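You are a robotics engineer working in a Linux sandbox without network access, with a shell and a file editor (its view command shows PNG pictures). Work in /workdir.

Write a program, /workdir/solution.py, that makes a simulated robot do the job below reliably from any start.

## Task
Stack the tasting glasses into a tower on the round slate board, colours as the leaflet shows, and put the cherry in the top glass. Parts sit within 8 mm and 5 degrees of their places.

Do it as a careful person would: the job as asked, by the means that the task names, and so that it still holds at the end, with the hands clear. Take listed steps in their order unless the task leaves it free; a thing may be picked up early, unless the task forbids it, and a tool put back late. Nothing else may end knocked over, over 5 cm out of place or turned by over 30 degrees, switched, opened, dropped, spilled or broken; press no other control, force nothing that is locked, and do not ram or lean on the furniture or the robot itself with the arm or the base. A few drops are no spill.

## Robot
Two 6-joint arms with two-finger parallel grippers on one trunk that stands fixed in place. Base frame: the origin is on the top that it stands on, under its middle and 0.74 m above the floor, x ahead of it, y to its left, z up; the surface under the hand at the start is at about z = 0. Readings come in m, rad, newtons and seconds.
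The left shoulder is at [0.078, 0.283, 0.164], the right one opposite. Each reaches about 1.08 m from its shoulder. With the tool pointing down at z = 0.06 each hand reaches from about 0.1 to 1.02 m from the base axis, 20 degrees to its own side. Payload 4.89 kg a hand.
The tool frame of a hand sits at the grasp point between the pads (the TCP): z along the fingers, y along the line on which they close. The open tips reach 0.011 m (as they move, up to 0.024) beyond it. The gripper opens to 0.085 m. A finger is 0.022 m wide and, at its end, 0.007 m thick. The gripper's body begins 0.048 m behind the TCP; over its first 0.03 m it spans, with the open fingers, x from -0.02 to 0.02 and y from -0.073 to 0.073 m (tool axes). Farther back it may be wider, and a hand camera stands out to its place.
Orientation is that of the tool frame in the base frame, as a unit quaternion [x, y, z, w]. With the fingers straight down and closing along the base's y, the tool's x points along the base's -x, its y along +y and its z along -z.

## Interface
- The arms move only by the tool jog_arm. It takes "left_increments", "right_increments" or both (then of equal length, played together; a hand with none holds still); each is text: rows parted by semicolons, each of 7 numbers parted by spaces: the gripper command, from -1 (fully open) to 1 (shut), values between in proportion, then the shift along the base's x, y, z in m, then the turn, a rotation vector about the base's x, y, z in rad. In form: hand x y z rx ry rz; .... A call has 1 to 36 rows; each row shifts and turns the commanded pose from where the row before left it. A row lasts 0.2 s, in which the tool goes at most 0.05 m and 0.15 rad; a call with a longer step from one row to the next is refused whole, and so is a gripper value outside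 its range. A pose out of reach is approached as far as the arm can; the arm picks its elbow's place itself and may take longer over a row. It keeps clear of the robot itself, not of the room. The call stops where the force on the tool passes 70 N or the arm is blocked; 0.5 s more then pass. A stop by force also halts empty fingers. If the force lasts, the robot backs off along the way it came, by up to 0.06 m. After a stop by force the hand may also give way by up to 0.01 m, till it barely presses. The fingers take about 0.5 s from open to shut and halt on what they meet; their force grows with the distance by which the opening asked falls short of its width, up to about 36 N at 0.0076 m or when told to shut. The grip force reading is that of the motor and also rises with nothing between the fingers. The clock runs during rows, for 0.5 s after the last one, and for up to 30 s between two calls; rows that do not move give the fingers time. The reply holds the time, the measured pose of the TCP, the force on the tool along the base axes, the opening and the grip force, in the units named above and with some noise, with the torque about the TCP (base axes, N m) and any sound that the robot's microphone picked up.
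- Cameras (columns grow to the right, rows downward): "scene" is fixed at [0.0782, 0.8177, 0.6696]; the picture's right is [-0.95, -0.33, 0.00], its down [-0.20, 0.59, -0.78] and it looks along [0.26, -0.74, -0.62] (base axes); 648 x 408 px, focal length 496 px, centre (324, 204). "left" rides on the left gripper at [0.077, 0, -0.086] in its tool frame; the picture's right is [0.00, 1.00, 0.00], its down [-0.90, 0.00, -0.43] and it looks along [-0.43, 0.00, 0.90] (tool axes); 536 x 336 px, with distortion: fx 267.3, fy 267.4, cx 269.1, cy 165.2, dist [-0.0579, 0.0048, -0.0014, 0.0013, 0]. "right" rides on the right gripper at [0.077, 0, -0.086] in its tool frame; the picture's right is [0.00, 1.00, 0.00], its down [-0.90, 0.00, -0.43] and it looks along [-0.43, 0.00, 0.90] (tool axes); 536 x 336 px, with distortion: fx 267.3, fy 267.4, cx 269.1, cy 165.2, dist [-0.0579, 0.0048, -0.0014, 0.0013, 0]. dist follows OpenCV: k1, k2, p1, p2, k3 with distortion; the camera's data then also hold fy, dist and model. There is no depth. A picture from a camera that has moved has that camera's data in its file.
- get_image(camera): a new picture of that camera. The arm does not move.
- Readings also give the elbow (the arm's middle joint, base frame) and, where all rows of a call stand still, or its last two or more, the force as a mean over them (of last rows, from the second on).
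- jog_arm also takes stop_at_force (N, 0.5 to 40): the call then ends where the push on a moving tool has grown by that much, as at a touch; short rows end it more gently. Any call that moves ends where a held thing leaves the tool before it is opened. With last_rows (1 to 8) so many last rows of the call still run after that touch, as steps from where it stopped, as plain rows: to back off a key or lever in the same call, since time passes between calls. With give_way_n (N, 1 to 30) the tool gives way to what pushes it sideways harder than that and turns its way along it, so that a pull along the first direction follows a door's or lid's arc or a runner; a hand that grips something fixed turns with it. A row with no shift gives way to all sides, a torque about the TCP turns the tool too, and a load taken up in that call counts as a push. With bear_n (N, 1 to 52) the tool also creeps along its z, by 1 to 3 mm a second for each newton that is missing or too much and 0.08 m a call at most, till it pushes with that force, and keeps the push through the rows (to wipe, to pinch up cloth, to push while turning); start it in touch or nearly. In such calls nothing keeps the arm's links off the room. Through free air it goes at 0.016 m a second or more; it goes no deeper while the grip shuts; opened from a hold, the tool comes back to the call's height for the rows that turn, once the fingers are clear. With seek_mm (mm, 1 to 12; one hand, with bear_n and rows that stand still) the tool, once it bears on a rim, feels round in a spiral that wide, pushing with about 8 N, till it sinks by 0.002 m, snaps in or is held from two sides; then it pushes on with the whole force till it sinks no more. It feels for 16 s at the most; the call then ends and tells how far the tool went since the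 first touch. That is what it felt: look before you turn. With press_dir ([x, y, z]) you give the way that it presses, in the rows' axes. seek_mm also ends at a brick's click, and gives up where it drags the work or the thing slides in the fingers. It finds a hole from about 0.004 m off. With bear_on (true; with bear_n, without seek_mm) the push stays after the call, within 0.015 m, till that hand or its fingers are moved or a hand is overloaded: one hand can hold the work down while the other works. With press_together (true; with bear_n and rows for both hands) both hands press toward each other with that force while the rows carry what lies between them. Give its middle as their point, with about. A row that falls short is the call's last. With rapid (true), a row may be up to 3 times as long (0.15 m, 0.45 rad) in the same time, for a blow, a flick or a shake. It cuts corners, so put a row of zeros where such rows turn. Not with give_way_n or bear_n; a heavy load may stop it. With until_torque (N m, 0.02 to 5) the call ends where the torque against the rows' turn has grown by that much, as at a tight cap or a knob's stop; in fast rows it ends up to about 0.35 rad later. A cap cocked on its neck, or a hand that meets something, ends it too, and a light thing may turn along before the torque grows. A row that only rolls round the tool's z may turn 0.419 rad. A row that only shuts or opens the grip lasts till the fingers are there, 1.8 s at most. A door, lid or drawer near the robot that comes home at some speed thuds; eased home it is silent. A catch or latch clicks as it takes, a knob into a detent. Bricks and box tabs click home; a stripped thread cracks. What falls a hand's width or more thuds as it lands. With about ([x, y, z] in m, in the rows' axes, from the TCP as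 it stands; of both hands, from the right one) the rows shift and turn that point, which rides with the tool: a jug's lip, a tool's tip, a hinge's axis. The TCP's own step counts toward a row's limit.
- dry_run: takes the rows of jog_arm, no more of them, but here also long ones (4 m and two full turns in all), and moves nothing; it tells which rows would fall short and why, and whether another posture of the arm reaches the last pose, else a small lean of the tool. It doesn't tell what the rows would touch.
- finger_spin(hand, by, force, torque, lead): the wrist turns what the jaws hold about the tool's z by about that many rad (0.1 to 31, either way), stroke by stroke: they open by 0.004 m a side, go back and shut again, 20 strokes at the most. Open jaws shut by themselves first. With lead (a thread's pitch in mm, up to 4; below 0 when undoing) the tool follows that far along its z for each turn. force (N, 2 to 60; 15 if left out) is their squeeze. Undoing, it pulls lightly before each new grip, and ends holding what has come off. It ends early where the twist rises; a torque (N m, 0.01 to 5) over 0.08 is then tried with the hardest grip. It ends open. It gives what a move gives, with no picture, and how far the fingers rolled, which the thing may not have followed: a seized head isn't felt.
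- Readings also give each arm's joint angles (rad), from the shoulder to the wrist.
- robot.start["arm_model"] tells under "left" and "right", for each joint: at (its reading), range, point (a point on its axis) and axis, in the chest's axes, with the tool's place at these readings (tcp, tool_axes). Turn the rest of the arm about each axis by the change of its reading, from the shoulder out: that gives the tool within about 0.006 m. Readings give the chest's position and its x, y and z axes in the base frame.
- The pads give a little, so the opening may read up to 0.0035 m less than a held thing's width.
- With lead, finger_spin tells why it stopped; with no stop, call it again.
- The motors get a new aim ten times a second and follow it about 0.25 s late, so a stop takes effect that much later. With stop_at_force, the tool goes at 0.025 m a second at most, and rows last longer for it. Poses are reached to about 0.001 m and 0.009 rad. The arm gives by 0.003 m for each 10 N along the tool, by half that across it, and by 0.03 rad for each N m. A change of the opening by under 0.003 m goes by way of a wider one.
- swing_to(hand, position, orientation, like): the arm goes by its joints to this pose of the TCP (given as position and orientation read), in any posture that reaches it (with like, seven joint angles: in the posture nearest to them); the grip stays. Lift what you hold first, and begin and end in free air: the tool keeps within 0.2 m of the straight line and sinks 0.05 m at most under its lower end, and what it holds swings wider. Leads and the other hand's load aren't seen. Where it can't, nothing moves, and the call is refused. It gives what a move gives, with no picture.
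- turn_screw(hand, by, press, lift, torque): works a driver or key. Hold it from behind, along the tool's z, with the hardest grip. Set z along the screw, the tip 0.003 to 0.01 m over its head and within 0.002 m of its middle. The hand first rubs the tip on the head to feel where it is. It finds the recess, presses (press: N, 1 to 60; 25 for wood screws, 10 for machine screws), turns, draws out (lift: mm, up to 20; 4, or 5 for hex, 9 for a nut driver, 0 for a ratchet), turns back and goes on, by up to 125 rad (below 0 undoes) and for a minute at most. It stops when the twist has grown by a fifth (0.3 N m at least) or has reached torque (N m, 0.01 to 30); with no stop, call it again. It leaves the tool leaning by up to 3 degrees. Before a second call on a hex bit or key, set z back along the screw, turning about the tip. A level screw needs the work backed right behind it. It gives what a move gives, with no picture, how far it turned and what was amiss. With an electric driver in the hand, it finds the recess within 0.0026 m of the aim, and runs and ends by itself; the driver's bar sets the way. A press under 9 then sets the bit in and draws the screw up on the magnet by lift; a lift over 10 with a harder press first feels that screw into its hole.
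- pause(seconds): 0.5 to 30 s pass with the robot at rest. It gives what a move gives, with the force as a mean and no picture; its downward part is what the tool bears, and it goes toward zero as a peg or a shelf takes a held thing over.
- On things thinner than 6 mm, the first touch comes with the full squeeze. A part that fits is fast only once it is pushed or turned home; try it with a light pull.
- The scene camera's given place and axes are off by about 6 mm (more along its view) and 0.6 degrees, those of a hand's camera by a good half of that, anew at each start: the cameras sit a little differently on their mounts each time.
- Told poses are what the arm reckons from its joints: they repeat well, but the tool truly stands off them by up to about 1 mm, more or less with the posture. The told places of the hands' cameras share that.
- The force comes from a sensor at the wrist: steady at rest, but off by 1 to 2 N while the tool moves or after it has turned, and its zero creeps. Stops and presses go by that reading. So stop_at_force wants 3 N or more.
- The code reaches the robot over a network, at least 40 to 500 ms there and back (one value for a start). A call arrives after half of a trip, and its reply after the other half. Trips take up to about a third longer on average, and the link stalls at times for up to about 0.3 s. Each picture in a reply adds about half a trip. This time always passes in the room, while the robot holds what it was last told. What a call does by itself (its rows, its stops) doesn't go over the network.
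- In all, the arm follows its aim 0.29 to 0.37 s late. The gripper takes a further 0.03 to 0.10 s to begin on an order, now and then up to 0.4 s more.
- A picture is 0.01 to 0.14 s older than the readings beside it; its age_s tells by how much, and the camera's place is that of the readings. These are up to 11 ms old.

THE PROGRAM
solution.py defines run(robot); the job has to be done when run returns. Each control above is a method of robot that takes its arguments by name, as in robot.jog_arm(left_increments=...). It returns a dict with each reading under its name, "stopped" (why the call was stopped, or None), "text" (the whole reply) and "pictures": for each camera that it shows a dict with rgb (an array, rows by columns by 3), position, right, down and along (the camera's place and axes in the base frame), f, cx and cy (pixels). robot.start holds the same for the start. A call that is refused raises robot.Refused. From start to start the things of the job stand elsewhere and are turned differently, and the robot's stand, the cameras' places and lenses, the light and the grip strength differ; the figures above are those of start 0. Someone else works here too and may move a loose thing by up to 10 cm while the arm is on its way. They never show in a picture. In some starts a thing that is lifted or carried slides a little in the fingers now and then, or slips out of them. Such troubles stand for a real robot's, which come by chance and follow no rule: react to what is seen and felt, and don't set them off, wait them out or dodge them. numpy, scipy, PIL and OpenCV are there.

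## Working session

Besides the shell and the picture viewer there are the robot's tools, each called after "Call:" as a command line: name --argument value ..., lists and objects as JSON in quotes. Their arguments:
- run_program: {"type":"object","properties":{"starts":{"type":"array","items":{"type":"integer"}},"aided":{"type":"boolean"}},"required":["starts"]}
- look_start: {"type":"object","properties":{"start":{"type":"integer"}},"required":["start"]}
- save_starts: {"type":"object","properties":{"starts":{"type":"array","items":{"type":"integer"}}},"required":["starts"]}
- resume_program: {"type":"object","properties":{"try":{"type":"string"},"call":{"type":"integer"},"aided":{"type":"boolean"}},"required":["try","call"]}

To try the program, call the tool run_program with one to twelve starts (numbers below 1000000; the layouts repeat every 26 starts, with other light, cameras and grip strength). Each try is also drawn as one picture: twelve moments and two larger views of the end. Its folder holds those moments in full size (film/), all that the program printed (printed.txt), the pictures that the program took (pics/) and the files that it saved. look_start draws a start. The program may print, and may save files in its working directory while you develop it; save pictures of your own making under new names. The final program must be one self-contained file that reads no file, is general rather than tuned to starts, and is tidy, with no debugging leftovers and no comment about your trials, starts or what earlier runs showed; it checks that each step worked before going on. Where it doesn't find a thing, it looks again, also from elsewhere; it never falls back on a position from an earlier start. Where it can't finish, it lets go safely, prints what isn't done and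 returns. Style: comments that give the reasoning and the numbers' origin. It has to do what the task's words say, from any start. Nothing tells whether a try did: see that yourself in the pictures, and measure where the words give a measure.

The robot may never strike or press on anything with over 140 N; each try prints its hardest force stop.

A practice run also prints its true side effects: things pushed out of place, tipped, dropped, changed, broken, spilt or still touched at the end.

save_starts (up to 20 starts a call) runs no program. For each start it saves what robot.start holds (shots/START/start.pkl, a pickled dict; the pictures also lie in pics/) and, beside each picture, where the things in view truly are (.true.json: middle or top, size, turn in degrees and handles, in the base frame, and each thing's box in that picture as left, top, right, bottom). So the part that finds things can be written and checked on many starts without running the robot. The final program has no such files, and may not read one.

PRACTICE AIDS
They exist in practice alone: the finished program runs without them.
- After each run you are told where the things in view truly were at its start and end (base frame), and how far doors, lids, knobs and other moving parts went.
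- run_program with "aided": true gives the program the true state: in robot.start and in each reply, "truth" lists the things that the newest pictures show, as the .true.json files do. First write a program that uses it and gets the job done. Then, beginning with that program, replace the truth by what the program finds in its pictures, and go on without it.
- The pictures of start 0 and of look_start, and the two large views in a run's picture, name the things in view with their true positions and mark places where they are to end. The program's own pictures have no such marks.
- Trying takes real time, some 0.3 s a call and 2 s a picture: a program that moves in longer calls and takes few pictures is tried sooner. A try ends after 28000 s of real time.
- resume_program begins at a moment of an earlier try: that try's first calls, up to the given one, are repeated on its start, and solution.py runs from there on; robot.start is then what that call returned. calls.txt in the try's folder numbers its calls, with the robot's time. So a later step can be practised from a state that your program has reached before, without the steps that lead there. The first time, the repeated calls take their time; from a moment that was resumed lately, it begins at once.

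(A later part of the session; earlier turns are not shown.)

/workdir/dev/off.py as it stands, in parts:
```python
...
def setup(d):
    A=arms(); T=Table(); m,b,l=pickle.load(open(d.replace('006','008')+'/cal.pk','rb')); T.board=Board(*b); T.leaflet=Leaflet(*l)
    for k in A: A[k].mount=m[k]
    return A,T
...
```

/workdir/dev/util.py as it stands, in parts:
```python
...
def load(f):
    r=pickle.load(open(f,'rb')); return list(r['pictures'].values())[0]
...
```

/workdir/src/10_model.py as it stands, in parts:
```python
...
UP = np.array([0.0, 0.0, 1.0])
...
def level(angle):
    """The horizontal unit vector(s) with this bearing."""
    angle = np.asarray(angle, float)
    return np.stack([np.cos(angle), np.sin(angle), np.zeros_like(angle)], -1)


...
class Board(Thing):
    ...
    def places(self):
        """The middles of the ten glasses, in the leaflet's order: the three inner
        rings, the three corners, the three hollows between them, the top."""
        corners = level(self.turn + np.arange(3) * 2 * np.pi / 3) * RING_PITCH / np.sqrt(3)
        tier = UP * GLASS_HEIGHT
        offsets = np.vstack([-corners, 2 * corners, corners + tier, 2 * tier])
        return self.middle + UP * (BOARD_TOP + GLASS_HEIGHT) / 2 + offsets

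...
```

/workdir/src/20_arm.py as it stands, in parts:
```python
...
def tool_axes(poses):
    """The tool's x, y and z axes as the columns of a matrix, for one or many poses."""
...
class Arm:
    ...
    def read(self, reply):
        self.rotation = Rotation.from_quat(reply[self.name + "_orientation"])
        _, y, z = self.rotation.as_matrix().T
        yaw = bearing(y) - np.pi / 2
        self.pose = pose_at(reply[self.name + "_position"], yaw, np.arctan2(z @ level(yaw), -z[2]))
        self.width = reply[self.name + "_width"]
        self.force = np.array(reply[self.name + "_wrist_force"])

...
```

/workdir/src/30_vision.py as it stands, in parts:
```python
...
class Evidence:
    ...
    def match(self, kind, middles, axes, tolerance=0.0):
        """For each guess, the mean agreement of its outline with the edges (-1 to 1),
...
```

```bash
cd /workdir && cat src/60_job.py dev/hook_log.py dev/off.py
```

```text
# ---------------------------------------------------------------------------
# The job
# ---------------------------------------------------------------------------

STEPS = ((0, 1, 2), (3, 4, 5), (6, 7, 8), (9,))     # the places that the leaflet's steps 2 to 5 fill
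WELL_PLACED, ACCEPTABLE = 0.005, 0.007              # 8 mm are allowed, and the cameras err by 1 to 2
MOST_TROUBLES = 30


class GiveUp(Exception):
    """The job can't be finished."""


class Job:
    def __init__(self, robot):
        self.robot, self.table = robot, Table()
        self.mover = Mover(robot, self.table)
        self.eyes = Eyes(self.mover)
        self.hands = Hands(self.mover, self.eyes)
        self.colours = []       # for each place in the tower
        self.built = {}         # place -> the glass that stands there
        self.cherry_in = False
        self.variants = itertools.count()
        self.focus = None       # where the present step works, and trouble would show

    # -- Finding out how things stand --

    def get_bearings(self):
        """Find board, leaflet, table edges and loose things, and calibrate the cameras on the way."""
        table, views = self.table, []
        for _ in range(3):
            views = self.eyes.survey(next(self.variants))
            if not views:
                continue
            table.board, table.leaflet = find_board(views, table), find_leaflet(views)
            if table.board is not None and table.leaflet is not None and self.calibrate():
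                break
        else:
            raise GiveUp("the slate board or the leaflet was not found")
        for view in views:
            view.aim()
        table.leaflet = find_leaflet(views) or table.leaflet
        table.sides = find_sides(views, table)
        find_things(views, table)

    def calibrate(self):
        for variant in range(2):
            views = [view for arm in self.mover.arms[::-1]
                     for view in self.eyes.circle(self.table.board.rings(), (0.24, 0.33, 0.24, 0.29),
                                                  (0.0, -0.25), variant, [arm])]
            if all(sum(view.arm is arm for view in views) >= 2 for arm in self.mover.arms):
                board = calibrate(views, self.table.board, self.table)
                if board is not None:
                    self.table.board = board
                    return True
        return False

    def read_leaflet(self):
        leaflet = self.table.leaflet
        for distance, aside in ((0.33, 0.0), (0.3, 0.3), (0.3, -0.3), (0.42, 0.0)):
            for view in self.eyes.look_at(leaflet.point(*STEP_ICONS.T), distance, [leaflet.turn + aside], (0.35, 0.55)):
                colours = read_colours(view, leaflet)
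                if colours is not None:
                    self.colours = [colour for colour, places in zip(colours, STEPS) for _ in places]
                    return
        raise GiveUp("the leaflet could not be read")

    def loose(self, kind=None, colour=None):
        return [thing for thing in self.table.things if thing not in self.built.values()
                and kind in (None, thing.kind) and colour in (None, thing.colour)]

    def missing(self):
        """How many parts of the job are not accounted for."""
        glasses = [thing.colour for thing in self.table.things if thing.kind == "glass"]
        return (sum(max(self.colours.count(colour) - glasses.count(colour), 0) for colour in COLOURS)
                + (not self.cherry_in and not self.loose("cherry")))

    def look_again(self, near=None, reach=0.0):
        """Replace what is known of the loose things, everywhere or near one place, by a fresh look."""
        views = self.eyes.survey(next(self.variants), near, reach)
        for thing in self.loose():
            shown = any(sample(view.free, view.project(thing.corners())).mean() > 0.8 for view in views)
            if near is None or (shown and apart(thing.middle, near) < reach):
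                self.table.things.remove(thing)
        if views:
            find_things(views, self.table, near, reach + 0.05)

    def standing_at(self, views, index, reach=0.012):
        """The best fit of a glass to a place in the tower, and whether there is one."""
        place = self.table.board.places()[index]
        known = [thing for thing in self.table.things if np.linalg.norm(thing.middle - place) < 0.025]
        evidence = Evidence(views, place, self.table, known[0] if known else None)
        glass = evidence.describe(evidence.standing("glass", place, reach, z=place[2]))
        return glass, glass.score > SURE

    def tower_disturbed(self, view):
        """Whether a picture that was taken on the way speaks against the board or the glasses on it."""
        board = Evidence([view], self.table.board.middle, self.table).standing(
            "board", self.table.board.middle, 0.008, z=BOARD_TOP / 2)
        if board.seen > 0.3 and (board.score < 0.3 or apart(board.middle, self.table.board.middle) > 0.005):
            return True
        glasses = [self.standing_at([view], index, 0.004)[0] for index in self.built]
        return any(glass.seen > 0.6 and glass.score < 0.35 for glass in glasses)

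    def inspect_tower(self):
        """Look at the board from all round and take stock of what stands on it. True if all is as thought."""
        table, before = self.table, set(self.built)
        views = self.eyes.circle(table.board.places(), (0.31,) * 4, (0.0, 0.2, -0.2), next(self.variants))
        if len(views) < 2:
            raise Trouble("the tower can't be seen")
        slate = Evidence(views, table.board.middle, table).standing("board", table.board.middle, 0.008, z=BOARD_TOP / 2)
        if slate.score < 0.3 or apart(slate.middle, table.board.middle) > 0.003:
            table.board = find_board(views, Table()) or table.board
        # From the top down, since the upper glasses hide the lower ones.
        for index, place in reversed(list(enumerate(table.board.places()))):
            glass, there = self.standing_at(views, index)
            if glass.seen < 0.3:
                continue
            table.things = [thing for thing in table.things if thing is not self.built.get(index)
                            and (thing.kind != "glass" or np.linalg.norm(thing.middle - place) > 0.025)]
            self.built.pop(index, None)
            if there:
                table.things.append(glass)
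                if glass.colour == self.colours[index] and apart(glass.middle, place) < ACCEPTABLE:
                    self.built[index] = glass
        places = table.board.places()
        for index in sorted(self.built):    # a glass only counts while all that bear it do
            bearers = np.nonzero((apart(places, places[index]) < 0.04) & (places[:, 2] < places[index, 2] - 0.03))[0]
            if not set(bearers) <= set(self.built):
                del self.built[index]
        return set(self.built) == before

    def sees_cherry_in_top(self):
        """Look straight down into the top glass. The rings of an empty one match a cherry by up to 0.5."""
        rest = self.built[9].middle + UP * (GLASS_FLOOR + (CHERRY_HEIGHT - GLASS_HEIGHT) / 2)
        for yaws, tilt in ((YAWS, -0.25), (YAWS[:12], -0.15), (YAWS[12:], -0.4)):
            views = self.eyes.look_at(rest, 0.22, yaws, [tilt])
            if views and Evidence(views, rest, Table()).standing("cherry", rest, 0.008, z=rest[2]).score > 0.57:
                return True
        return False

    # -- Doing --

    def shift(self, thing, targets, check_tower=False):
        """Move a thing to the first of the targets that can be reached. Returns the arm and the
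        thing as put down, or None if no hand can do it."""
        self.focus = thing.middle
        plan = self.hands.reach(thing, targets)
        if plan is None:
            return None
        arm, grasp, put, target = plan
        self.hands.take(arm, thing, grasp)
        try:
            if not self.mover.go(arm, above(put)):
                raise Trouble(f"no free way for the {thing.kind}")
            if thing.kind == "glass":
                self.check_target(*self.hands.see_load(arm), target, check_tower)
            return arm, self.hands.set_down(arm, put, target)
        finally:
            self.focus = arm.pose[:3]

    def check_target(self, view, held, target, check_tower):
        self.table.things.append(held)      # so that it isn't taken for something new
        try:
            found = find_things([view], self.table, target.middle, 0.07) if target.middle[2] < 0.06 else []
            if any(thing.distance(target.middle) < RIM_RADIUS + 0.003 for thing in found):
                raise Trouble("something stands where the glass is to go")
            if check_tower and self.tower_disturbed(view):
                raise Trouble("the board or the tower has changed")
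        finally:
            self.table.things.remove(held)

    def clear_away(self, thing):
        """Stand a thing upright on a free spot. Where the hand can't turn a glass that far in
        one go, it is first laid down where there is room."""
        axes = [UP] if thing.axis[2] > 0.9 else [UP, level(0.0)] if thing.axis[2] > -0.9 else [level(0.0)]
        targets = [target for axis in axes for target in self.hands.free_spots(thing, thing.middle, axis)]
        if self.shift(thing, targets) is None:
            raise Trouble(f"no hand can take the {thing.colour} {thing.kind}")
        self.look_again(self.focus, 0.15)

    def place_glass(self, glass, index, check_tower):
        place = self.table.board.places()[index]
        done = self.shift(glass, [Thing("glass", place)], check_tower)
        if done is None:    # no arm reaches both, so it goes by way of the table
            return self.clear_away(glass)
        arm, placed = done
        seen, there = self.standing_at([self.eyes.snap(arm)], index)
        if not there:
            raise Trouble(f"the {placed.colour} glass does not stand where it was put")
        placed.middle = seen.middle
        if apart(seen.middle, place) > WELL_PLACED:
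            raise Trouble(f"the {placed.colour} glass stands off its place")
        self.built[index] = placed

    def place_cherry(self, cherry):
        top = self.built[9].middle
        done = self.shift(cherry, [Thing("cherry", top + UP * (GLASS_HEIGHT + CHERRY_HEIGHT) / 2)])
        if done is None:
            return self.clear_away(cherry)
        self.table.things.remove(done[1])
        self.cherry_in = self.sees_cherry_in_top()
        if not self.cherry_in:
            raise Trouble("the cherry does not show in the top glass")

    def find(self, kind, colour):
        """The loose things of a kind; if none is known, the whole table is searched, twice if need be."""
        for _ in range(2):
            if not self.loose(kind, colour):
                self.look_again()
        if not self.loose(kind, colour):
            raise GiveUp(f"no {colour} {kind} was found")
        return self.loose(kind, colour)

    def step(self, check_tower):
        """Do the next thing that the leaflet asks for. True once all is done and checked."""
        places = self.table.board.places()
        empty = next((free for step in STEPS if (free := [i for i in step if i not in self.built])), None)
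        if empty is None:
            if self.cherry_in:
                self.focus = self.table.board.middle
                return self.inspect_tower()
            self.place_cherry(self.find("cherry", "red")[0])
            return False
        glasses = self.find("glass", self.colours[empty[0]])
        # Whatever has come to be within the tower's space goes first, from the top down.
        strays = [thing for thing in self.loose() if thing.kind != "dish" and thing.distance(places).min() < 0.032]
        if strays:
            glasses = [max(strays, key=lambda thing: thing.middle[2])]
        upright = [glass for glass in glasses
                   if glass.kind == "glass" and glass.axis[2] > 0.9 and glass.colour == self.colours[empty[0]]]
        if not upright:
            self.clear_away(glasses[0])
            return False
        # Each glass goes to the place on its side of the board; the arm that is out goes first.
        pairs = zip(*linear_sum_assignment(apart(np.array([g.middle for g in upright])[:, None], places[empty])))
        busy = min(self.mover.arms, key=lambda arm: apart(arm.pose, self.table.board.middle))
        glass, index = min(((upright[g], empty[p]) for g, p in pairs), key=lambda pair: apart(pair[0].middle, busy.base))
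        self.place_glass(glass, index, check_tower)
        return False

    def free_hands(self):
        """Get both hands empty and up out of the things."""
        for arm in self.mover.arms:
            if arm.load is None and arm.width > arm.asked + 0.002:
                self.mover.set_fingers(arm, min(arm.width + 0.014, FULLY_OPEN))
            if arm.pose[2] < TRAVEL_HEIGHT - 0.002:
                self.mover.go_along(arm, [at_height(arm.pose, TRAVEL_HEIGHT)], LIFTING)
            if arm.load is not None:
                self.hands.put_aside(arm)

    def recover(self):
        """After trouble: see how things stand where it happened, and farther off if a part is gone."""
        self.free_hands()
        if apart(self.focus, self.table.board.middle) < BOARD_RADIUS + 0.1:
            self.inspect_tower()
        self.look_again(self.focus, 0.2)
        if self.missing():
            self.look_again()
        if 9 in self.built and not self.cherry_in and not self.loose("cherry"):
            self.cherry_in = self.sees_cherry_in_top()

    def build(self):
        for arm in self.mover.arms:
            self.mover.follow(arm, [at_height(arm.pose, max(arm.pose[2], PARK_HEIGHT))])
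        self.get_bearings()
        self.read_leaflet()
        if self.missing():
            self.look_again()
        self.focus, troubles, shaken = self.table.board.middle, 0, False
        for _ in range(4 * MOST_TROUBLES):
            try:
                if shaken:
                    self.recover()
                # Right after a thorough look, a glance on the way is not to overrule it.
                check_tower, shaken = not shaken, False
                if self.step(check_tower):
                    return
            except Trouble as trouble:
                print(f"Looking again: {trouble}")
                troubles, shaken = troubles + 1, True
                if troubles == MOST_TROUBLES:
                    break
        raise GiveUp("too much went wrong")

    def withdraw(self):
        try:
            self.free_hands()
            for arm in sorted(self.mover.arms, key=lambda arm: apart(arm.pose, arm.base), reverse=True):
                other = self.mover.other(arm)
                if not any(self.mover.go(arm, rest) for rest in self.mover.rests_for(other, [other.pose])):
                    raise Trouble(f"no free way for the {arm.name} arm")
        except Trouble as trouble:
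            print(f"The hands could not be drawn right back: {trouble}")


def run(robot):
    job = Job(robot)
    try:
        job.build()
        print("The tower stands, with the cherry in the top glass.")
    except (GiveUp, Trouble) as reason:
        print(f"Not done: {reason}. {len(job.built)} of 10 glasses are in place, and the cherry is "
              f"{'' if job.cherry_in else 'not seen '}in the top glass.")
    job.withdraw()


# ---- dev logging ----
import pickle as _pk, time as _tm, contextlib as _cl, traceback as _tb
np.set_printoptions(suppress=True, linewidth=200, precision=4)
def _d(t): return f"{t.kind}/{t.colour} {t.middle.round(4)} ax{t.axis.round(2)} s{getattr(t,'score',0):.2f} n{getattr(t,'seen',0):.1f}"
def _wrap(cls,name,after):
    f=getattr(cls,name) if isinstance(cls,type) else cls[name]
    def g(*a,**k):
        r=f(*a,**k); after(r,*a,**k); return r
    setattr(cls,name,g) if isinstance(cls,type) else cls.__setitem__(name,g)
class _R:
    def __init__(s,r): s.r=r; s.start=r.start; s.Refused=r.Refused; s.n=0; s.t=0
    def __getattr__(s,k):
        def f(**kw):
            s.n+=1; r=getattr(s.r,k)(**kw); s.t=r.get('time',s.t); s.last=r
            ex=[l[:160] for l in r['text'].split('\n') if 'sound' in l or 'out of reach' in l or 'short' in l or 'heard' in l]
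            if r["stopped"] and "as was asked" in r["stopped"] and not hasattr(_J,"said"): _J.said=1; print("touchtext",r["stopped"])
            if (r['stopped'] and 'as was asked' not in r['stopped']) or ex: print('  STOP',s.n,k,s.t,(r['stopped'] or '')[:80],ex)
            if k=='get_image':
                r['arms']={a.name:(a.pose,a.width,a.load is not None) for a in _J.mover.arms}
                _pk.dump(r,open(f'p{s.n:03d}.pkl','wb'))
            return r
        return f
_wrap(globals(),'find_things',lambda r,*a,**k:[print('  found',_J.robot.n,_d(t)) for t in r])
_wrap(Eyes,'survey',lambda r,s,*a,**k:print('survey',len(r),a,'call',_J.robot.n,'t',_J.robot.t))
def _cal(r,s):
    T=s.table; print('bearings',T.board.middle,np.degrees(T.board.turn).round(1),T.leaflet.foot,round(T.leaflet.score,2),np.round(T.sides,3),[(a.mount*1000).round(1) for a in s.mover.arms])
    _pk.dump(({a.name:a.mount for a in s.mover.arms},(*T.board.middle[:2],T.board.turn),(*T.leaflet.foot[:2],T.leaflet.turn)),open('cal.pk','wb'))
_wrap(Job,'get_bearings',_cal)
_wrap(globals(),'calibrate',lambda r,v,*a:print('calibrate',len(v),r is not None))
_wrap(globals(),'least_squares',lambda r,*a,**k:print(' resid',np.percentile(abs(r.fun),90).round(5)))
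_wrap(globals(),'read_colours',lambda r,*a:print('colours',r))
_wrap(Hands,'reach',lambda r,s,t,ts:print('reach',_J.robot.n,_J.robot.t,_d(t),r and (r[0].name,r[1][3:].round(2),r[2].round(3))))
_wrap(Hands,'refit',lambda r,s,v,t,*a:print('  refit',_J.robot.n,round(r*1000,1)))
_wrap(Hands,'see_load',lambda r,s,a:print('  load',_J.robot.n,_d(a.load),round(getattr(r[1],'score',0),2),a.width))
_wrap(Body,'set_fingers',lambda r,s,a,o,*k:print('  fingers',o,a.width,a.pose,a.force))
_wrap(Job,'standing_at',lambda r,s,v,i,reach=0:reach or print('  stand',_J.robot.n,i,_d(r[0]),'off',round(1000*apart(r[0].middle,s.table.board.places()[i]),1)))
_wrap(Evidence,'standing',lambda r,s,kind,p,reach,upright=True,z=None:kind!='glass' and z is not None and print('  fit',_J.robot.n,_d(r),round(1000*apart(r.middle,p),1)))
_init=Job.__init__
def _i(s,r):
    global _J; _J=s; _init(s,r)
Job.__init__=_i
_run=run
def run(robot):
    with open('log.txt','w',buffering=1) as f,_cl.redirect_stdout(f):
        try: _run(_R(robot))
        except Exception: print(_tb.format_exc()); raise
        print('cpu',_tm.process_time())
import sys,pickle,glob,time; sys.path.insert(0,'dev')
from util import sheet,gam
exec(compile(''.join(open(f).read() for f in sorted(glob.glob('src/[1-4]*.py'))),'/tmp/all.py','exec'))
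open('/tmp/all.py','w').write(''.join(open(f).read() for f in sorted(glob.glob('src/[1-4]*.py'))))
np.set_printoptions(suppress=True,linewidth=200,precision=4)
ST=pickle.load(open('shots/0/start.pkl','rb'))
def arms(): return {n:Arm(n,ST) for n in ('left','right')}
def view(f,A):
    r=pickle.load(open(f,'rb')); (n,p),=r['pictures'].items()
    for k,v in r['arms'].items(): A[k].pose,A[k].width=v[:2]
    parts=MAST
    for a in A.values(): parts=parts+a.body()+a.column
    v=View(p,A[n],parts); v.truth=r.get('truth'); v.file=f; return v
def tr(views,name):
    for v in views:
        for t in v.truth:
            if name in t['name']: return t
def setup(d):
    A=arms(); T=Table(); m,b,l=pickle.load(open(d.replace('006','008')+'/cal.pk','rb')); T.board=Board(*b); T.leaflet=Leaflet(*l)
    for k in A: A[k].mount=m[k]
    return A,T
def draw(v,things,S=2,box=None,g=0.6):
    im=cv2.resize((gam(v.picture['rgb'],g)*(0.6+0.4*v.free[...,None])).astype(np.uint8),None,fx=S,fy=S,interpolation=cv2.INTER_CUBIC)
    for t,col in things:
        P,st=outline(t.kind,t.middle[None],t.axis[None],v.position)
        for u in v.project(P[0][np.linalg.norm(st[0],axis=1)>0]): cv2.circle(im,(int((u[0]+.5)*S),int((u[1]+.5)*S)),1 if S>1 else 0,col,-1)
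    return im if box is None else im[box[1]*S:box[3]*S,box[0]*S:box[2]*S]
```

```bash
cd /workdir && ls runs | tail -30; ls runs/018_start12 | head -20; grep -n -B3 -A12 "green" runs/018_start12/log.txt | sed -n 1,120p | cut -c1-200
```

```text
011_start15
011_start2
011_start21
011_start5
011_start7
012_start21
013_start21
014_start33
015_start33
016_start11
016_start15
016_start2
016_start3
016_start4
016_start6
016_start8
016_start9
017_start2
018_start10
018_start12
018_start13
018_start14
018_start16
018_start17
018_start18
018_start19
018_start2
018_start20
018_start22
018_start23
cal.pk
calls.txt
film
film.png
log.txt
p007.pkl
p010.pkl
p013.pkl
p016.pkl
p019.pkl
p022.pkl
p025.pkl
p030.pkl
p033.pkl
p036.pkl
p039.pkl
p042.pkl
p045.pkl
p048.pkl
p051.pkl
5-  found 77 glass/blue [ 0.2084 -0.1117  0.03  ] ax[0. 0. 1.] s0.87 n5.7
6-  found 77 glass/blue [0.4175 0.2927 0.03  ] ax[0. 0. 1.] s0.90 n5.0
7-  found 77 glass/blue [0.4351 0.4649 0.03  ] ax[0. 0. 1.] s0.88 n4.6
8:  found 77 glass/green [0.4199 0.1901 0.03  ] ax[0. 0. 1.] s0.85 n4.9
9:  found 77 glass/green [ 0.1532 -0.2646  0.03  ] ax[0. 0. 1.] s0.84 n4.6
10:  found 77 glass/green [ 0.353  -0.3905  0.03  ] ax[0. 0. 1.] s0.90 n4.4
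11-  found 77 glass/red [0.3587 0.6227 0.03  ] ax[0. 0. 1.] s0.85 n5.6
12-  found 77 glass/clear [0.2181 0.332  0.03  ] ax[0. 0. 1.] s0.66 n4.9
13-  found 77 glass/clear [ 0.5254 -0.1017  0.03  ] ax[0. 0. 1.] s0.57 n2.3
14-  found 77 glass/clear [ 0.375  -0.1235  0.03  ] ax[0. 0. 1.] s0.65 n6.8
15-  found 77 cherry/red [ 0.5275 -0.2265  0.01  ] ax[0. 0. 1.] s0.87 n5.0
16-bearings [0.2479 0.1022 0.0045] 89.1 [0.4965 0.195  0.    ] 1.2 [-0.535  0.76 ] [array([ -0.7,  -0.7,  -4.7, -10.1,  -4. ,  -2.5]), array([-1.1, -5.1, -0.5, -2.5, 12.7,  0.9])]
17:colours ['blue', 'clear', 'green', 'red']
18-reach 85 157.3 glass/blue [0.4351 0.4649 0.03  ] ax[0. 0. 1.] s0.88 n4.6 ('left', array([0., 0.]), array([0.217, 0.121, 0.056, 0.   , 0.   ]))
19-  refit 86 1.7
20-  refit 88 0.6
21-  fingers 0.04 0.0513 [ 0.4358  0.4636  0.0478 -0.002   0.    ] [0.1 0.1 0.4]
22-  load 94 glass/blue [0.0009 0.     0.0185] ax[ 0.01 -0.   -1.  ] s0.00 n0.0 0.71 0.0513
23-  fit 94 board/None [0.2489 0.1027 0.0045] ax[0. 0. 1.] s0.79 n0.7 1.1
24-touchtext stopped in row 36 (left hand): the force on the tool changed by as much as was asked; the commanded pose now lies on the row's line, as far along as the tool got
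25-  fingers 0.064 0.0642 [ 0.2184  0.121   0.0569 -0.002  -0.004 ] [0.3 0.6 0.5]
26-  stand 100 2 glass/blue [0.2152 0.1219 0.039 ] ax[0. 0. 1.] s0.75 n0.6 off 2.4
27-reach 105 195.8 glass/blue [0.4175 0.2927 0.03  ] ax[0. 0. 1.] s0.90 n5.0 ('left', array([-0.52,  0.  ]), array([ 0.279,  0.12 ,  0.056, -0.524,  0.   ]))
28-  refit 106 1.1
29-  refit 108 1.2
--
64-  fit 199 board/None [0.2474 0.1005 0.0045] ax[0. 0. 1.] s0.73 n0.5 1.8
65-  fingers 0.064 0.0642 [ 0.2491  0.1736  0.0572  1.5694 -0.0028] [0.  0.1 0.1]
66-  stand 205 3 glass/clear [0.2495 0.1733 0.039 ] ax[0. 0. 1.] s0.71 n0.8 off 0.7
67:reach 210 397.7 glass/green [ 0.1532 -0.2646  0.03  ] ax[0. 0. 1.] s0.84 n4.6 ('right', array([ 1.57, -0.5 ]), array([ 0.217,  0.079,  0.118,  1.571, -0.5  ]))
68-  refit 211 2.1
69-  refit 213 1.5
70-  fingers 0.04 0.0505 [ 0.1544 -0.2733  0.0491 -4.7124 -0.4972] [-0.3  0.   0.7]
71:  load 219 glass/green [-0.0179  0.      0.0157] ax[ 0.48  0.   -0.88] s0.00 n0.0 0.57 0.0505
72-  fit 219 board/None [0.2469 0.1035 0.0045] ax[0. 0. 1.] s0.73 n0.5 1.6
73-  fingers 0.064 0.0642 [ 0.2167  0.0761  0.1177 -4.7114 -0.502 ] [ 0.2 -0.1 -0.5]
74:  stand 225 7 glass/green [0.2169 0.0838 0.099 ] ax[0. 0. 1.] s0.78 n0.7 off 1.0
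75:reach 230 437.1 glass/green [ 0.353  -0.3905  0.03  ] ax[0. 0. 1.] s0.90 n4.4 ('right', array([0.26, 0.  ]), array([0.279, 0.084, 0.116, 0.262, 0.   ]))
76-  refit 231 1.3
77-  refit 233 0.4
78-  fingers 0.04 0.0513 [ 0.3536 -0.3919  0.048   0.2668  0.0003] [ 0.2 -0.3  1.5]
79:  load 239 glass/green [-0.0051  0.      0.0212] ax[-0.  0. -1.] s0.00 n0.0 0.66 0.0513
80-  fit 239 board/None [0.2469 0.1017 0.0045] ax[0. 0. 1.] s0.75 n0.6 1.1
81-  fingers 0.064 0.0638 [ 0.2738  0.0829  0.1167  0.2648 -0.0015] [ 0.4 -0.3  0.6]
82:  stand 245 8 glass/green [0.2744 0.0816 0.099 ] ax[0. 0. 1.] s0.75 n0.7 off 4.8
83:reach 252 483.0 glass/green [0.4199 0.1901 0.03  ] ax[0. 0. 1.] s0.85 n4.9 ('left', array([-1.57,  0.  ]), array([ 0.248,  0.138,  0.116, -1.571,  0.   ]))
84-  refit 253 1.3
85-  refit 255 0.8
86-  fingers 0.04 0.0513 [ 0.4196  0.1892  0.0474 -1.568  -0.0057] [ 0.5 -0.2  0.4]
87:  load 261 glass/green [-0.0002  0.      0.0181] ax[ 0.02 -0.   -1.  ] s0.00 n0.0 0.67 0.0513
88-  fit 261 board/None [0.2489 0.1025 0.0045] ax[0. 0. 1.] s0.79 n0.7 1.0
89-  fingers 0.064 0.0642 [ 0.2485  0.1383  0.1166 -1.568   0.    ] [ 0.5 -0.1  0.2]
90:  stand 267 6 glass/green [0.2487 0.1385 0.099 ] ax[0. 0. 1.] s0.65 n0.7 off 0.6
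91-reach 272 521.4 glass/red [0.3587 0.6227 0.03  ] ax[0. 0. 1.] s0.85 n5.6 ('left', array([-1.57,  0.  ]), array([ 0.248,  0.102,  0.176, -1.571,  0.   ]))
92-  refit 273 1.9
93-  refit 275 1.2
94-  fingers 0.04 0.0509 [ 0.3604  0.6239  0.0478 -1.5764  0.0056] [0.7 0.1 0.1]
95-  load 281 glass/red [-0.0019  0.      0.0166] ax[ 0.  0. -1.] s0.00 n0.0 0.68 0.0513
96-  fit 281 board/None [0.2486 0.1022 0.0045] ax[0. 0. 1.] s0.70 n0.6 0.8
97-  fingers 0.064 0.0642 [ 0.2482  0.1036  0.1746 -1.5694 -0.0014] [ 0.5 -0.4  0. ]
98-  stand 288 9 glass/red [0.2456 0.1015 0.159 ] ax[0. 0. 1.] s0.72 n0.8 off 2.4
99-reach 295 569.5 cherry/red [ 0.5275 -0.2265  0.01  ] ax[0. 0. 1.] s0.87 n5.0 ('right', array([-0.52,  0.  ]), array([ 0.246,  0.101,  0.215, -0.524,  0.   ]))
100-  fit 296 cherry/None [ 0.5268 -0.229   0.01  ] ax[0. 0. 1.] s0.87 n1.0 2.6
101-  refit 296 2.6
102-  fit 298 cherry/None [ 0.527  -0.2292  0.01  ] ax[0. 0. 1.] s0.86 n1.0 0.4
--
106-  fit 310 cherry/None [0.2484 0.102  0.148 ] ax[0. 0. 1.] s0.71 n1.0 2.8
107-  fit 322 board/None [0.2471 0.102  0.0045] ax[0. 0. 1.] s0.93 n3.7 0.8
108-  stand 322 9 glass/red [0.2454 0.101  0.159 ] ax[0. 0. 1.] s0.89 n2.5 off 2.8
109:  stand 322 8 glass/green [0.2731 0.0824 0.099 ] ax[0. 0. 1.] s0.80 n1.6 off 5.7
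110:  stand 322 7 glass/green [0.2156 0.0841 0.099 ] ax[0. 0. 1.] s0.83 n1.6 off 1.3
111:  stand 322 6 glass/green [0.2467 0.137  0.099 ] ax[0. 0. 1.] s0.86 n1.8 off 2.0
112-  stand 322 5 glass/clear [0.3083 0.066  0.039 ] ax[0. 0. 1.] s0.83 n1.4 off 1.1
113-  stand 322 4 glass/clear [0.1846 0.0666 0.039 ] ax[0. 0. 1.] s0.82 n1.5 off 1.1
114-  stand 322 3 glass/clear [0.2477 0.1731 0.039 ] ax[0. 0. 1.] s0.78 n1.6 off 1.5
115-  stand 322 2 glass/blue [0.2144 0.1214 0.039 ] ax[0. 0. 1.] s0.86 n1.0 off 2.9
116-  stand 322 1 glass/blue [0.2789 0.1184 0.039 ] ax[0. 0. 1.] s0.83 n0.8 off 1.3
117-  stand 322 0 glass/blue [0.2458 0.0642 0.039 ] ax[0. 0. 1.] s0.83 n0.8 off 2.7
118-The tower stands, with the cherry in the top glass.
119-cpu 30.42098447
```

```bash
cd /workdir && cat dev/t_stats.py; ls runs/018_start2 | grep -v pkl; tail -45 runs/018_start2/log.txt | cut -c1-200
```

```text
exec(open('dev/off.py').read())
import re
_id=identify
for d in sorted(glob.glob('runs/011_*')+glob.glob('runs/016_*')):
    A,T=setup(d); L=open(d+'/log.txt').read(); n=int(re.search(r'survey \d+ \(0,\) call (\d+)',L)[1])
    vs=[view(f,A) for f in sorted(glob.glob(d+'/p???.pkl')) if int(f[-7:-4])<=n]; T.sides=find_sides(vs,T); rej=[]
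    def identify(views,place,table):
        t=_id(views,place,table)
        if t is None:
            e=Evidence(views,place,table); u=e.describe(e.standing('glass',place,.024)); rej.append(f'{place[:2].round(2)}{u.score:.2f}/{u.contrast:.2f}/{u.seen:.1f}')
        return t
    f=find_things(vs,T)
    print(d[5:],np.round(T.sides,2),len(f),' '.join(f'{t.score:.2f}/{t.fill:.2f}/{t.contrast:.2f}' for t in f if t.colour=='clear'),'REJ',*rej)
cal.pk
calls.txt
film
film.png
log.txt
pics
printed.txt
solution.py
  fit 262 board/None [0.2748 0.0266 0.0045] ax[0. 0. 1.] s0.80 n0.7 0.6
  fingers 0.064 0.064 [ 0.2516  0.0557  0.1169 -0.7859 -0.0041] [0.6 1.2 0.5]
  stand 268 7 glass/green [0.2503 0.0561 0.099 ] ax[0. 0. 1.] s0.70 n0.8 off 2.2
reach 273 458.9 glass/red [0.2234 0.3949 0.03  ] ax[0. 0. 1.] s0.90 n4.5 ('left', array([-0.52, -0.75]), array([ 0.267,  0.031,  0.179, -0.524, -0.75 ]))
  refit 274 1.3
  refit 276 2.0
  fingers 0.04 0.0512 [ 0.2162  0.4004  0.0507 -0.5192 -0.7538] [ 0.1 -1.1  0.6]
  load 282 glass/red [-0.0384  0.      0.0345] ax[ 0.69 -0.   -0.72] s0.00 n0.0 0.71 0.0512
  fit 282 board/None [0.2743 0.0274 0.0045] ax[0. 0. 1.] s0.63 n0.3 0.5
  fingers 0.064 0.0648 [ 0.2705  0.0293  0.1795 -0.5255 -0.7495] [ 0.  -0.3  0.3]
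  stand 289 9 glass/red [0.2801 0.0244 0.159 ] ax[0. 0. 1.] s0.79 n0.8 off 6.3
Looking again: the red glass stands off its place
  fit 301 board/None [0.2743 0.0271 0.0045] ax[0. 0. 1.] s0.94 n4.0 0.3
  stand 301 9 glass/red [0.2796 0.0239 0.159 ] ax[0. 0. 1.] s0.88 n2.7 off 6.0
  stand 301 8 glass/green [ 0.2614 -0.0059  0.099 ] ax[0. 0. 1.] s0.87 n1.5 off 0.6
  stand 301 7 glass/green [0.2513 0.0561 0.099 ] ax[0. 0. 1.] s0.86 n1.9 off 1.5
  stand 301 6 glass/green [0.3097 0.0331 0.099 ] ax[0. 0. 1.] s0.86 n1.5 off 1.0
  stand 301 5 glass/clear [ 0.2481 -0.04    0.039 ] ax[0. 0. 1.] s0.80 n1.6 off 0.3
  stand 301 4 glass/clear [0.2295 0.0832 0.039 ] ax[0. 0. 1.] s0.82 n1.6 off 0.4
  stand 301 3 glass/clear [0.3456 0.0379 0.039 ] ax[0. 0. 1.] s0.86 n1.7 off 0.7
  stand 301 2 glass/blue [0.288  0.0612 0.039 ] ax[0. 0. 1.] s0.86 n1.0 off 1.1
  stand 301 1 glass/blue [ 0.2981 -0.0017  0.039 ] ax[0. 0. 1.] s0.81 n0.7 off 1.6
  stand 301 0 glass/blue [0.2374 0.0221 0.039 ] ax[0. 0. 1.] s0.86 n1.1 off 1.6
survey 3 (2, array([0.2705, 0.0292, 0.2545]), 0.2) call 310 t 524.9
reach 317 533.9 cherry/red [ 0.1785 -0.1565  0.01  ] ax[0. 0. 1.] s0.95 n5.3 ('right', array([-0.52,  0.25]), array([ 0.28 ,  0.024,  0.215, -0.524,  0.   ]))
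  fit 318 cherry/None [ 0.1785 -0.1567  0.01  ] ax[0. 0. 1.] s0.86 n1.0 0.3
  refit 318 0.3
  fit 320 cherry/None [ 0.1788 -0.157   0.01  ] ax[0. 0. 1.] s0.82 n1.0 0.4
  refit 320 0.4
  fingers 0.016 0.0228 [ 0.1747 -0.155   0.028  -0.5214  0.2504] [0.  0.3 0.7]
  fingers 0.036 0.0356 [ 0.2795  0.0238  0.2156 -0.5239 -0.0048] [0.8 0.9 0.7]
  fit 332 cherry/None [0.2746 0.0234 0.148 ] ax[0. 0. 1.] s0.75 n1.0 5.0
  fit 344 board/None [0.2743 0.0266 0.0045] ax[0. 0. 1.] s0.92 n3.6 0.3
  stand 344 9 glass/red [0.2791 0.0241 0.159 ] ax[0. 0. 1.] s0.89 n2.8 off 5.5
  stand 344 8 glass/green [ 0.2604 -0.0059  0.099 ] ax[0. 0. 1.] s0.85 n1.7 off 0.9
  stand 344 7 glass/green [0.2508 0.0559 0.099 ] ax[0. 0. 1.] s0.84 n1.7 off 1.6
  stand 344 6 glass/green [0.31   0.0331 0.099 ] ax[0. 0. 1.] s0.83 n1.4 off 1.0
  stand 344 5 glass/clear [ 0.2476 -0.04    0.039 ] ax[0. 0. 1.] s0.74 n1.5 off 0.6
  stand 344 4 glass/clear [0.229  0.0837 0.039 ] ax[0. 0. 1.] s0.81 n1.3 off 1.1
  stand 344 3 glass/clear [0.3449 0.0372 0.039 ] ax[0. 0. 1.] s0.77 n1.4 off 0.4
  stand 344 2 glass/blue [0.2872 0.0612 0.039 ] ax[0. 0. 1.] s0.83 n0.8 off 1.0
  stand 344 1 glass/blue [0.2963 0.0011 0.039 ] ax[0. 0. 1.] s0.74 n0.6 off 2.3
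  stand 344 0 glass/blue [0.2379 0.0218 0.039 ] ax[0. 0. 1.] s0.84 n0.8 off 1.0
The tower stands, with the cherry in the top glass.
cpu 31.99270379
```

```bash
cd /workdir && cat > dev/t_corr.py <<'E'
exec(open('dev/off.py').read())
import re
num=lambda s:np.array([float(x) for x in re.split(r'[ ,]+',s.strip())])
rows=[]
for d in sorted(glob.glob('runs/%s'%sys.argv[1])):
    try: A,T=setup(d)
    except Exception: continue
    L=open(d+'/log.txt').read().split('\n'); P=T.board.places()
    fin={}
    for l in L:
        m=re.match(r'  stand \d+ (\d) glass/\w+ \[(.*?)\]',l)
        if m: fin[int(m[1])]=num(m[2])
    g=ld=rel=None
    for l in L:
        m=re.match(r'  fingers 0.04 (\S+) \[(.*?)\]',l)
        if m: g=num(m[2]); ld=rel=None
        m=re.match(r'  load \d+ \S+ \[(.*?)\] ax\[(.*?)\] \S+ \S+ (\S+) (\S+)',l)
        if m: ld=num(m[1]); ax=num(m[2]); sc=m[3]; w=m[4]
        m=re.match(r'  fingers 0.064 (\S+) \[(.*?)\]',l)
        if m: rel=num(m[2])
        m=re.match(r'  stand (\d+) (\d) glass/(\w+) \[(.*?)\]',l)
        if m and rel is not None and ld is not None:
            i=int(m[2]); ah=level(rel[3]); R=tool_axes(rel)
            nominal=-(UP*.03+.013*tool_axes(np.r_[rel[:4],g[4]])[:,2])
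            fit=R@ld-nominal
            act=fin[i]-rel[:3]-nominal
            one=num(m[4])-rel[:3]-nominal
            rows.append((d[5:],m[1],i,m[3],g[4],rel[4]-g[4],fit@ah*1e3,fit[2]*1e3,act@ah*1e3,act@R[:,1]*1e3,act[2]*1e3,one@ah*1e3,sc,w))
            rel=None
for r in rows:
    if abs(r[6])>2.5 or abs(r[8])>2.5 or abs(r[10])>3 or abs(r[7])>5: print('%-12s %4s %d %-5s tilt %5.2f d%5.2f | fit a%5.1f z%5.1f | act a%5.1f y%5.1f z%5.1f | one %5.1f %s %s'%r)
a=np.array([r[6:12] for r in rows]); print(len(a),'mean',a.mean(0),'sd',a.std(0)); print('err with corr',np.std(a[:,2]-a[:,0]),np.abs(a[:,2]-a[:,0]).max(),'without',np.std(a[:,2]),np.abs(a[:,2]).max())
E
python3 dev/t_corr.py '01[168]_*'
```

```text
011_start0    149 0 blue  tilt -0.00 d 0.01 | fit a  1.9 z -1.1 | act a  2.9 y -0.1 z -1.0 | one   0.2 0.73 0.0504
011_start2    112 0 blue  tilt  0.25 d 0.01 | fit a  1.2 z  7.2 | act a  1.4 y -0.3 z  6.0 | one   1.4 0.55 0.0504
011_start21   105 2 blue  tilt  0.75 d-0.01 | fit a -3.3 z  3.6 | act a -0.6 y -1.8 z  0.6 | one  -3.2 0.68 0.0512
011_start21   126 1 blue  tilt -0.00 d 0.01 | fit a  2.9 z  0.0 | act a  0.7 y -3.3 z  0.0 | one   0.6 0.7 0.0512
011_start21   262 6 green tilt  0.00 d-0.00 | fit a  2.7 z-15.2 | act a  1.2 y  1.5 z-14.7 | one   0.8 0.73 0.0517
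011_start21   371 9 red   tilt  0.01 d 0.03 | fit a  2.8 z -4.2 | act a  1.2 y  0.5 z -1.2 | one   0.9 0.68 0.0512
011_start7    104 0 blue  tilt -0.25 d 0.05 | fit a  4.1 z  7.5 | act a  3.8 y -1.0 z  9.2 | one   1.6 0.71 0.05
011_start7    149 1 blue  tilt -0.25 d 0.00 | fit a  2.0 z -1.7 | act a  3.5 y  1.1 z -0.5 | one   0.2 0.75 0.0512
016_start15   101 1 blue  tilt -0.00 d 0.00 | fit a  0.9 z  0.4 | act a  2.8 y  2.0 z  0.8 | one   0.8 0.74 0.0517
016_start3    140 1 blue  tilt -0.00 d 0.01 | fit a  1.5 z -1.6 | act a  3.7 y -0.1 z -1.3 | one  -0.6 0.74 0.0504
016_start3    244 7 green tilt -0.00 d 0.00 | fit a  2.6 z  0.2 | act a  0.6 y  0.7 z  0.8 | one   1.3 0.71 0.0512
016_start4    144 1 blue  tilt  0.00 d 0.00 | fit a  2.1 z -1.8 | act a  3.1 y -0.9 z -0.7 | one   1.4 0.76 0.0508
016_start6    136 1 blue  tilt  0.00 d 0.03 | fit a  2.8 z -0.2 | act a  3.9 y  1.7 z -0.4 | one   1.2 0.71 0.0508
016_start6    158 0 blue  tilt -0.00 d 0.00 | fit a  0.7 z -0.5 | act a  2.9 y  0.8 z -0.9 | one  -0.9 0.72 0.0512
016_start8    145 2 blue  tilt  0.00 d-0.00 | fit a  1.0 z  1.0 | act a  3.6 y -0.6 z  0.9 | one  -0.4 0.67 0.0513
016_start9    139 1 blue  tilt  0.00 d-0.00 | fit a -0.0 z -1.8 | act a  2.9 y  0.1 z -1.4 | one   0.6 0.78 0.0511
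018_start10    99 0 blue  tilt -0.00 d 0.00 | fit a  0.9 z -1.0 | act a -3.1 y  1.2 z  0.6 | one   0.4 0.68 0.0509
018_start10   142 1 blue  tilt  0.01 d-0.00 | fit a  2.4 z -2.6 | act a  2.7 y -1.2 z -1.6 | one   0.8 0.75 0.0504
018_start12   100 2 blue  tilt  0.00 d-0.00 | fit a -1.0 z -1.5 | act a -4.0 y  0.4 z -0.9 | one  -3.2 0.71 0.0513
018_start12   245 8 green tilt  0.00 d-0.00 | fit a  5.1 z -4.2 | act a -0.8 y -0.3 z -0.7 | one   0.2 0.66 0.0513
018_start12   288 9 red   tilt  0.01 d-0.01 | fit a  1.9 z  0.4 | act a  2.7 y -2.8 z  1.4 | one   2.2 0.68 0.0513
018_start14   469 6 green tilt -0.01 d 0.01 | fit a  2.1 z-29.9 | act a  0.6 y -0.4 z-28.4 | one  -0.8 0.69 0.0508
018_start16   119 0 blue  tilt -0.25 d 0.00 | fit a  1.2 z -2.6 | act a  3.5 y  0.2 z -0.1 | one  -0.8 0.7 0.0507
018_start16   139 2 blue  tilt  0.00 d 0.00 | fit a  2.1 z -0.7 | act a  4.4 y  2.0 z  0.4 | one   1.9 0.71 0.0507
018_start16   266 8 green tilt -0.00 d 0.00 | fit a  2.7 z -2.7 | act a  1.7 y  1.0 z -0.4 | one   0.9 0.74 0.0512
018_start16   287 6 green tilt  0.01 d-0.01 | fit a  4.0 z -3.0 | act a  1.4 y  1.4 z  0.1 | one   1.6 0.62 0.0512
018_start17   119 1 blue  tilt -0.00 d 0.00 | fit a -0.9 z -1.4 | act a  2.8 y -0.4 z -1.3 | one  -3.1 0.73 0.0512
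018_start17   141 0 blue  tilt  0.00 d-0.01 | fit a  1.8 z -2.3 | act a  3.0 y  1.3 z -1.3 | one  -0.9 0.74 0.0504
018_start17   245 8 green tilt  0.00 d 0.00 | fit a  2.7 z -0.2 | act a  0.7 y  0.8 z  0.8 | one   0.6 0.67 0.0512
018_start18   143 2 blue  tilt -0.00 d-0.00 | fit a  1.5 z  0.4 | act a  3.9 y  0.2 z  0.7 | one   0.7 0.68 0.0517
018_start18   268 8 green tilt -0.00 d 0.00 | fit a  2.8 z -1.9 | act a  1.8 y  0.8 z  0.0 | one   0.4 0.67 0.0512
018_start2    100 0 blue  tilt  0.25 d 0.00 | fit a  0.1 z  7.8 | act a  0.5 y  1.5 z  7.6 | one   0.1 0.55 0.05
018_start2    289 9 red   tilt -0.75 d 0.00 | fit a -4.3 z-30.9 | act a  1.2 y -0.2 z  0.0 | one   1.9 0.71 0.0512
018_start20   264 8 green tilt -0.00 d-0.00 | fit a  1.8 z  1.8 | act a -1.1 y  0.6 z  3.1 | one  -0.5 0.59 0.0512
018_start22   277 6 green tilt  0.00 d-0.01 | fit a  0.4 z  9.8 | act a  1.5 y  0.8 z  6.8 | one   1.2 0.55 0.0504
018_start22   319 7 green tilt  0.25 d 0.00 | fit a  3.1 z -1.2 | act a -0.2 y -0.3 z -0.7 | one   1.6 0.56 0.0511
018_start22   342 9 red   tilt  0.00 d 0.05 | fit a  2.2 z  3.2 | act a  1.5 y  1.5 z  3.2 | one   1.6 0.61 0.0508
018_start23    99 1 blue  tilt -0.25 d 0.00 | fit a  0.4 z -0.3 | act a  4.4 y  1.2 z -0.8 | one   0.3 0.7 0.0511
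018_start23   119 2 blue  tilt -0.25 d-0.00 | fit a  1.7 z -2.8 | act a  3.4 y  0.1 z -0.6 | one  -0.2 0.71 0.0507
249 mean [ 0.8022 -1.0254  0.5278  0.1613 -0.4057  0.0427] sd [1.065  3.2245 1.3278 0.9884 2.3444 0.9952]
err with corr 1.3983967796086878 5.874653801035213 without 1.3277782744358753 4.449047023790846
```

View /workdir/runs/018_start14/film.png

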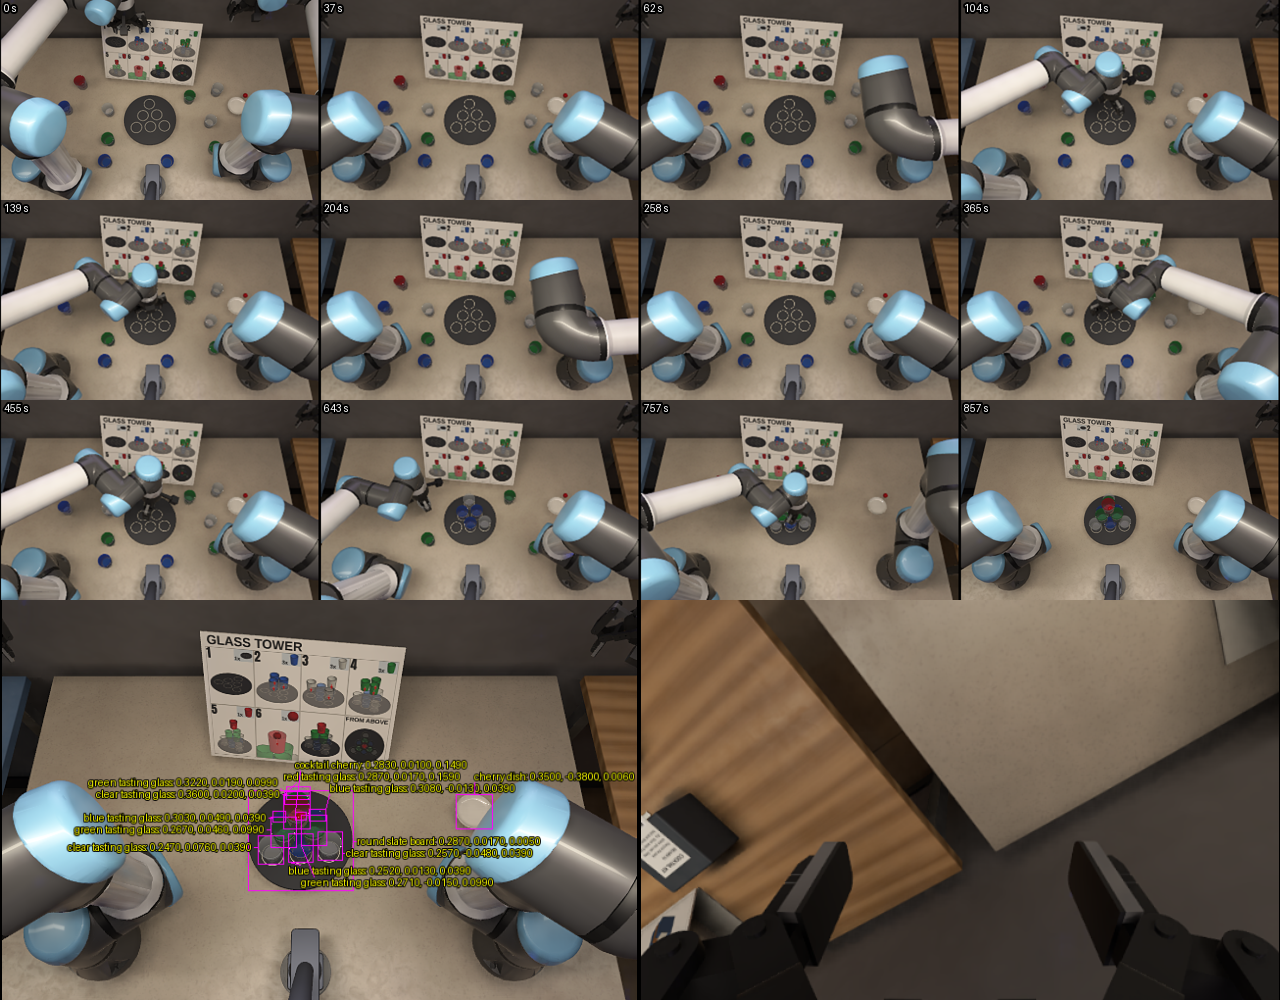

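```bash
cd /workdir && ls runs/018_start14/film; cat runs/018_start14/printed.txt | head; ls shots/14 shots/14/pics; python3 -c "
import json
for t in json.load(open('shots/14/pics/000_scene.true.json')): print(t)" 2>&1 | cut -c1-260 | head -20
```

```text
00_0s.png
01_37s.png
02_62s.png
03_104s.png
04_139s.png
05_204s.png
06_258s.png
07_365s.png
08_455s.png
09_643s.png
10_757s.png
11_857s.png
shots/14:
pics
start.pkl

shots/14/pics:
000_left.json
000_left.png
000_left.true.json
000_right.json
000_right.png
000_right.true.json
000_scene.json
000_scene.png
000_scene.true.json
time_s
things
```

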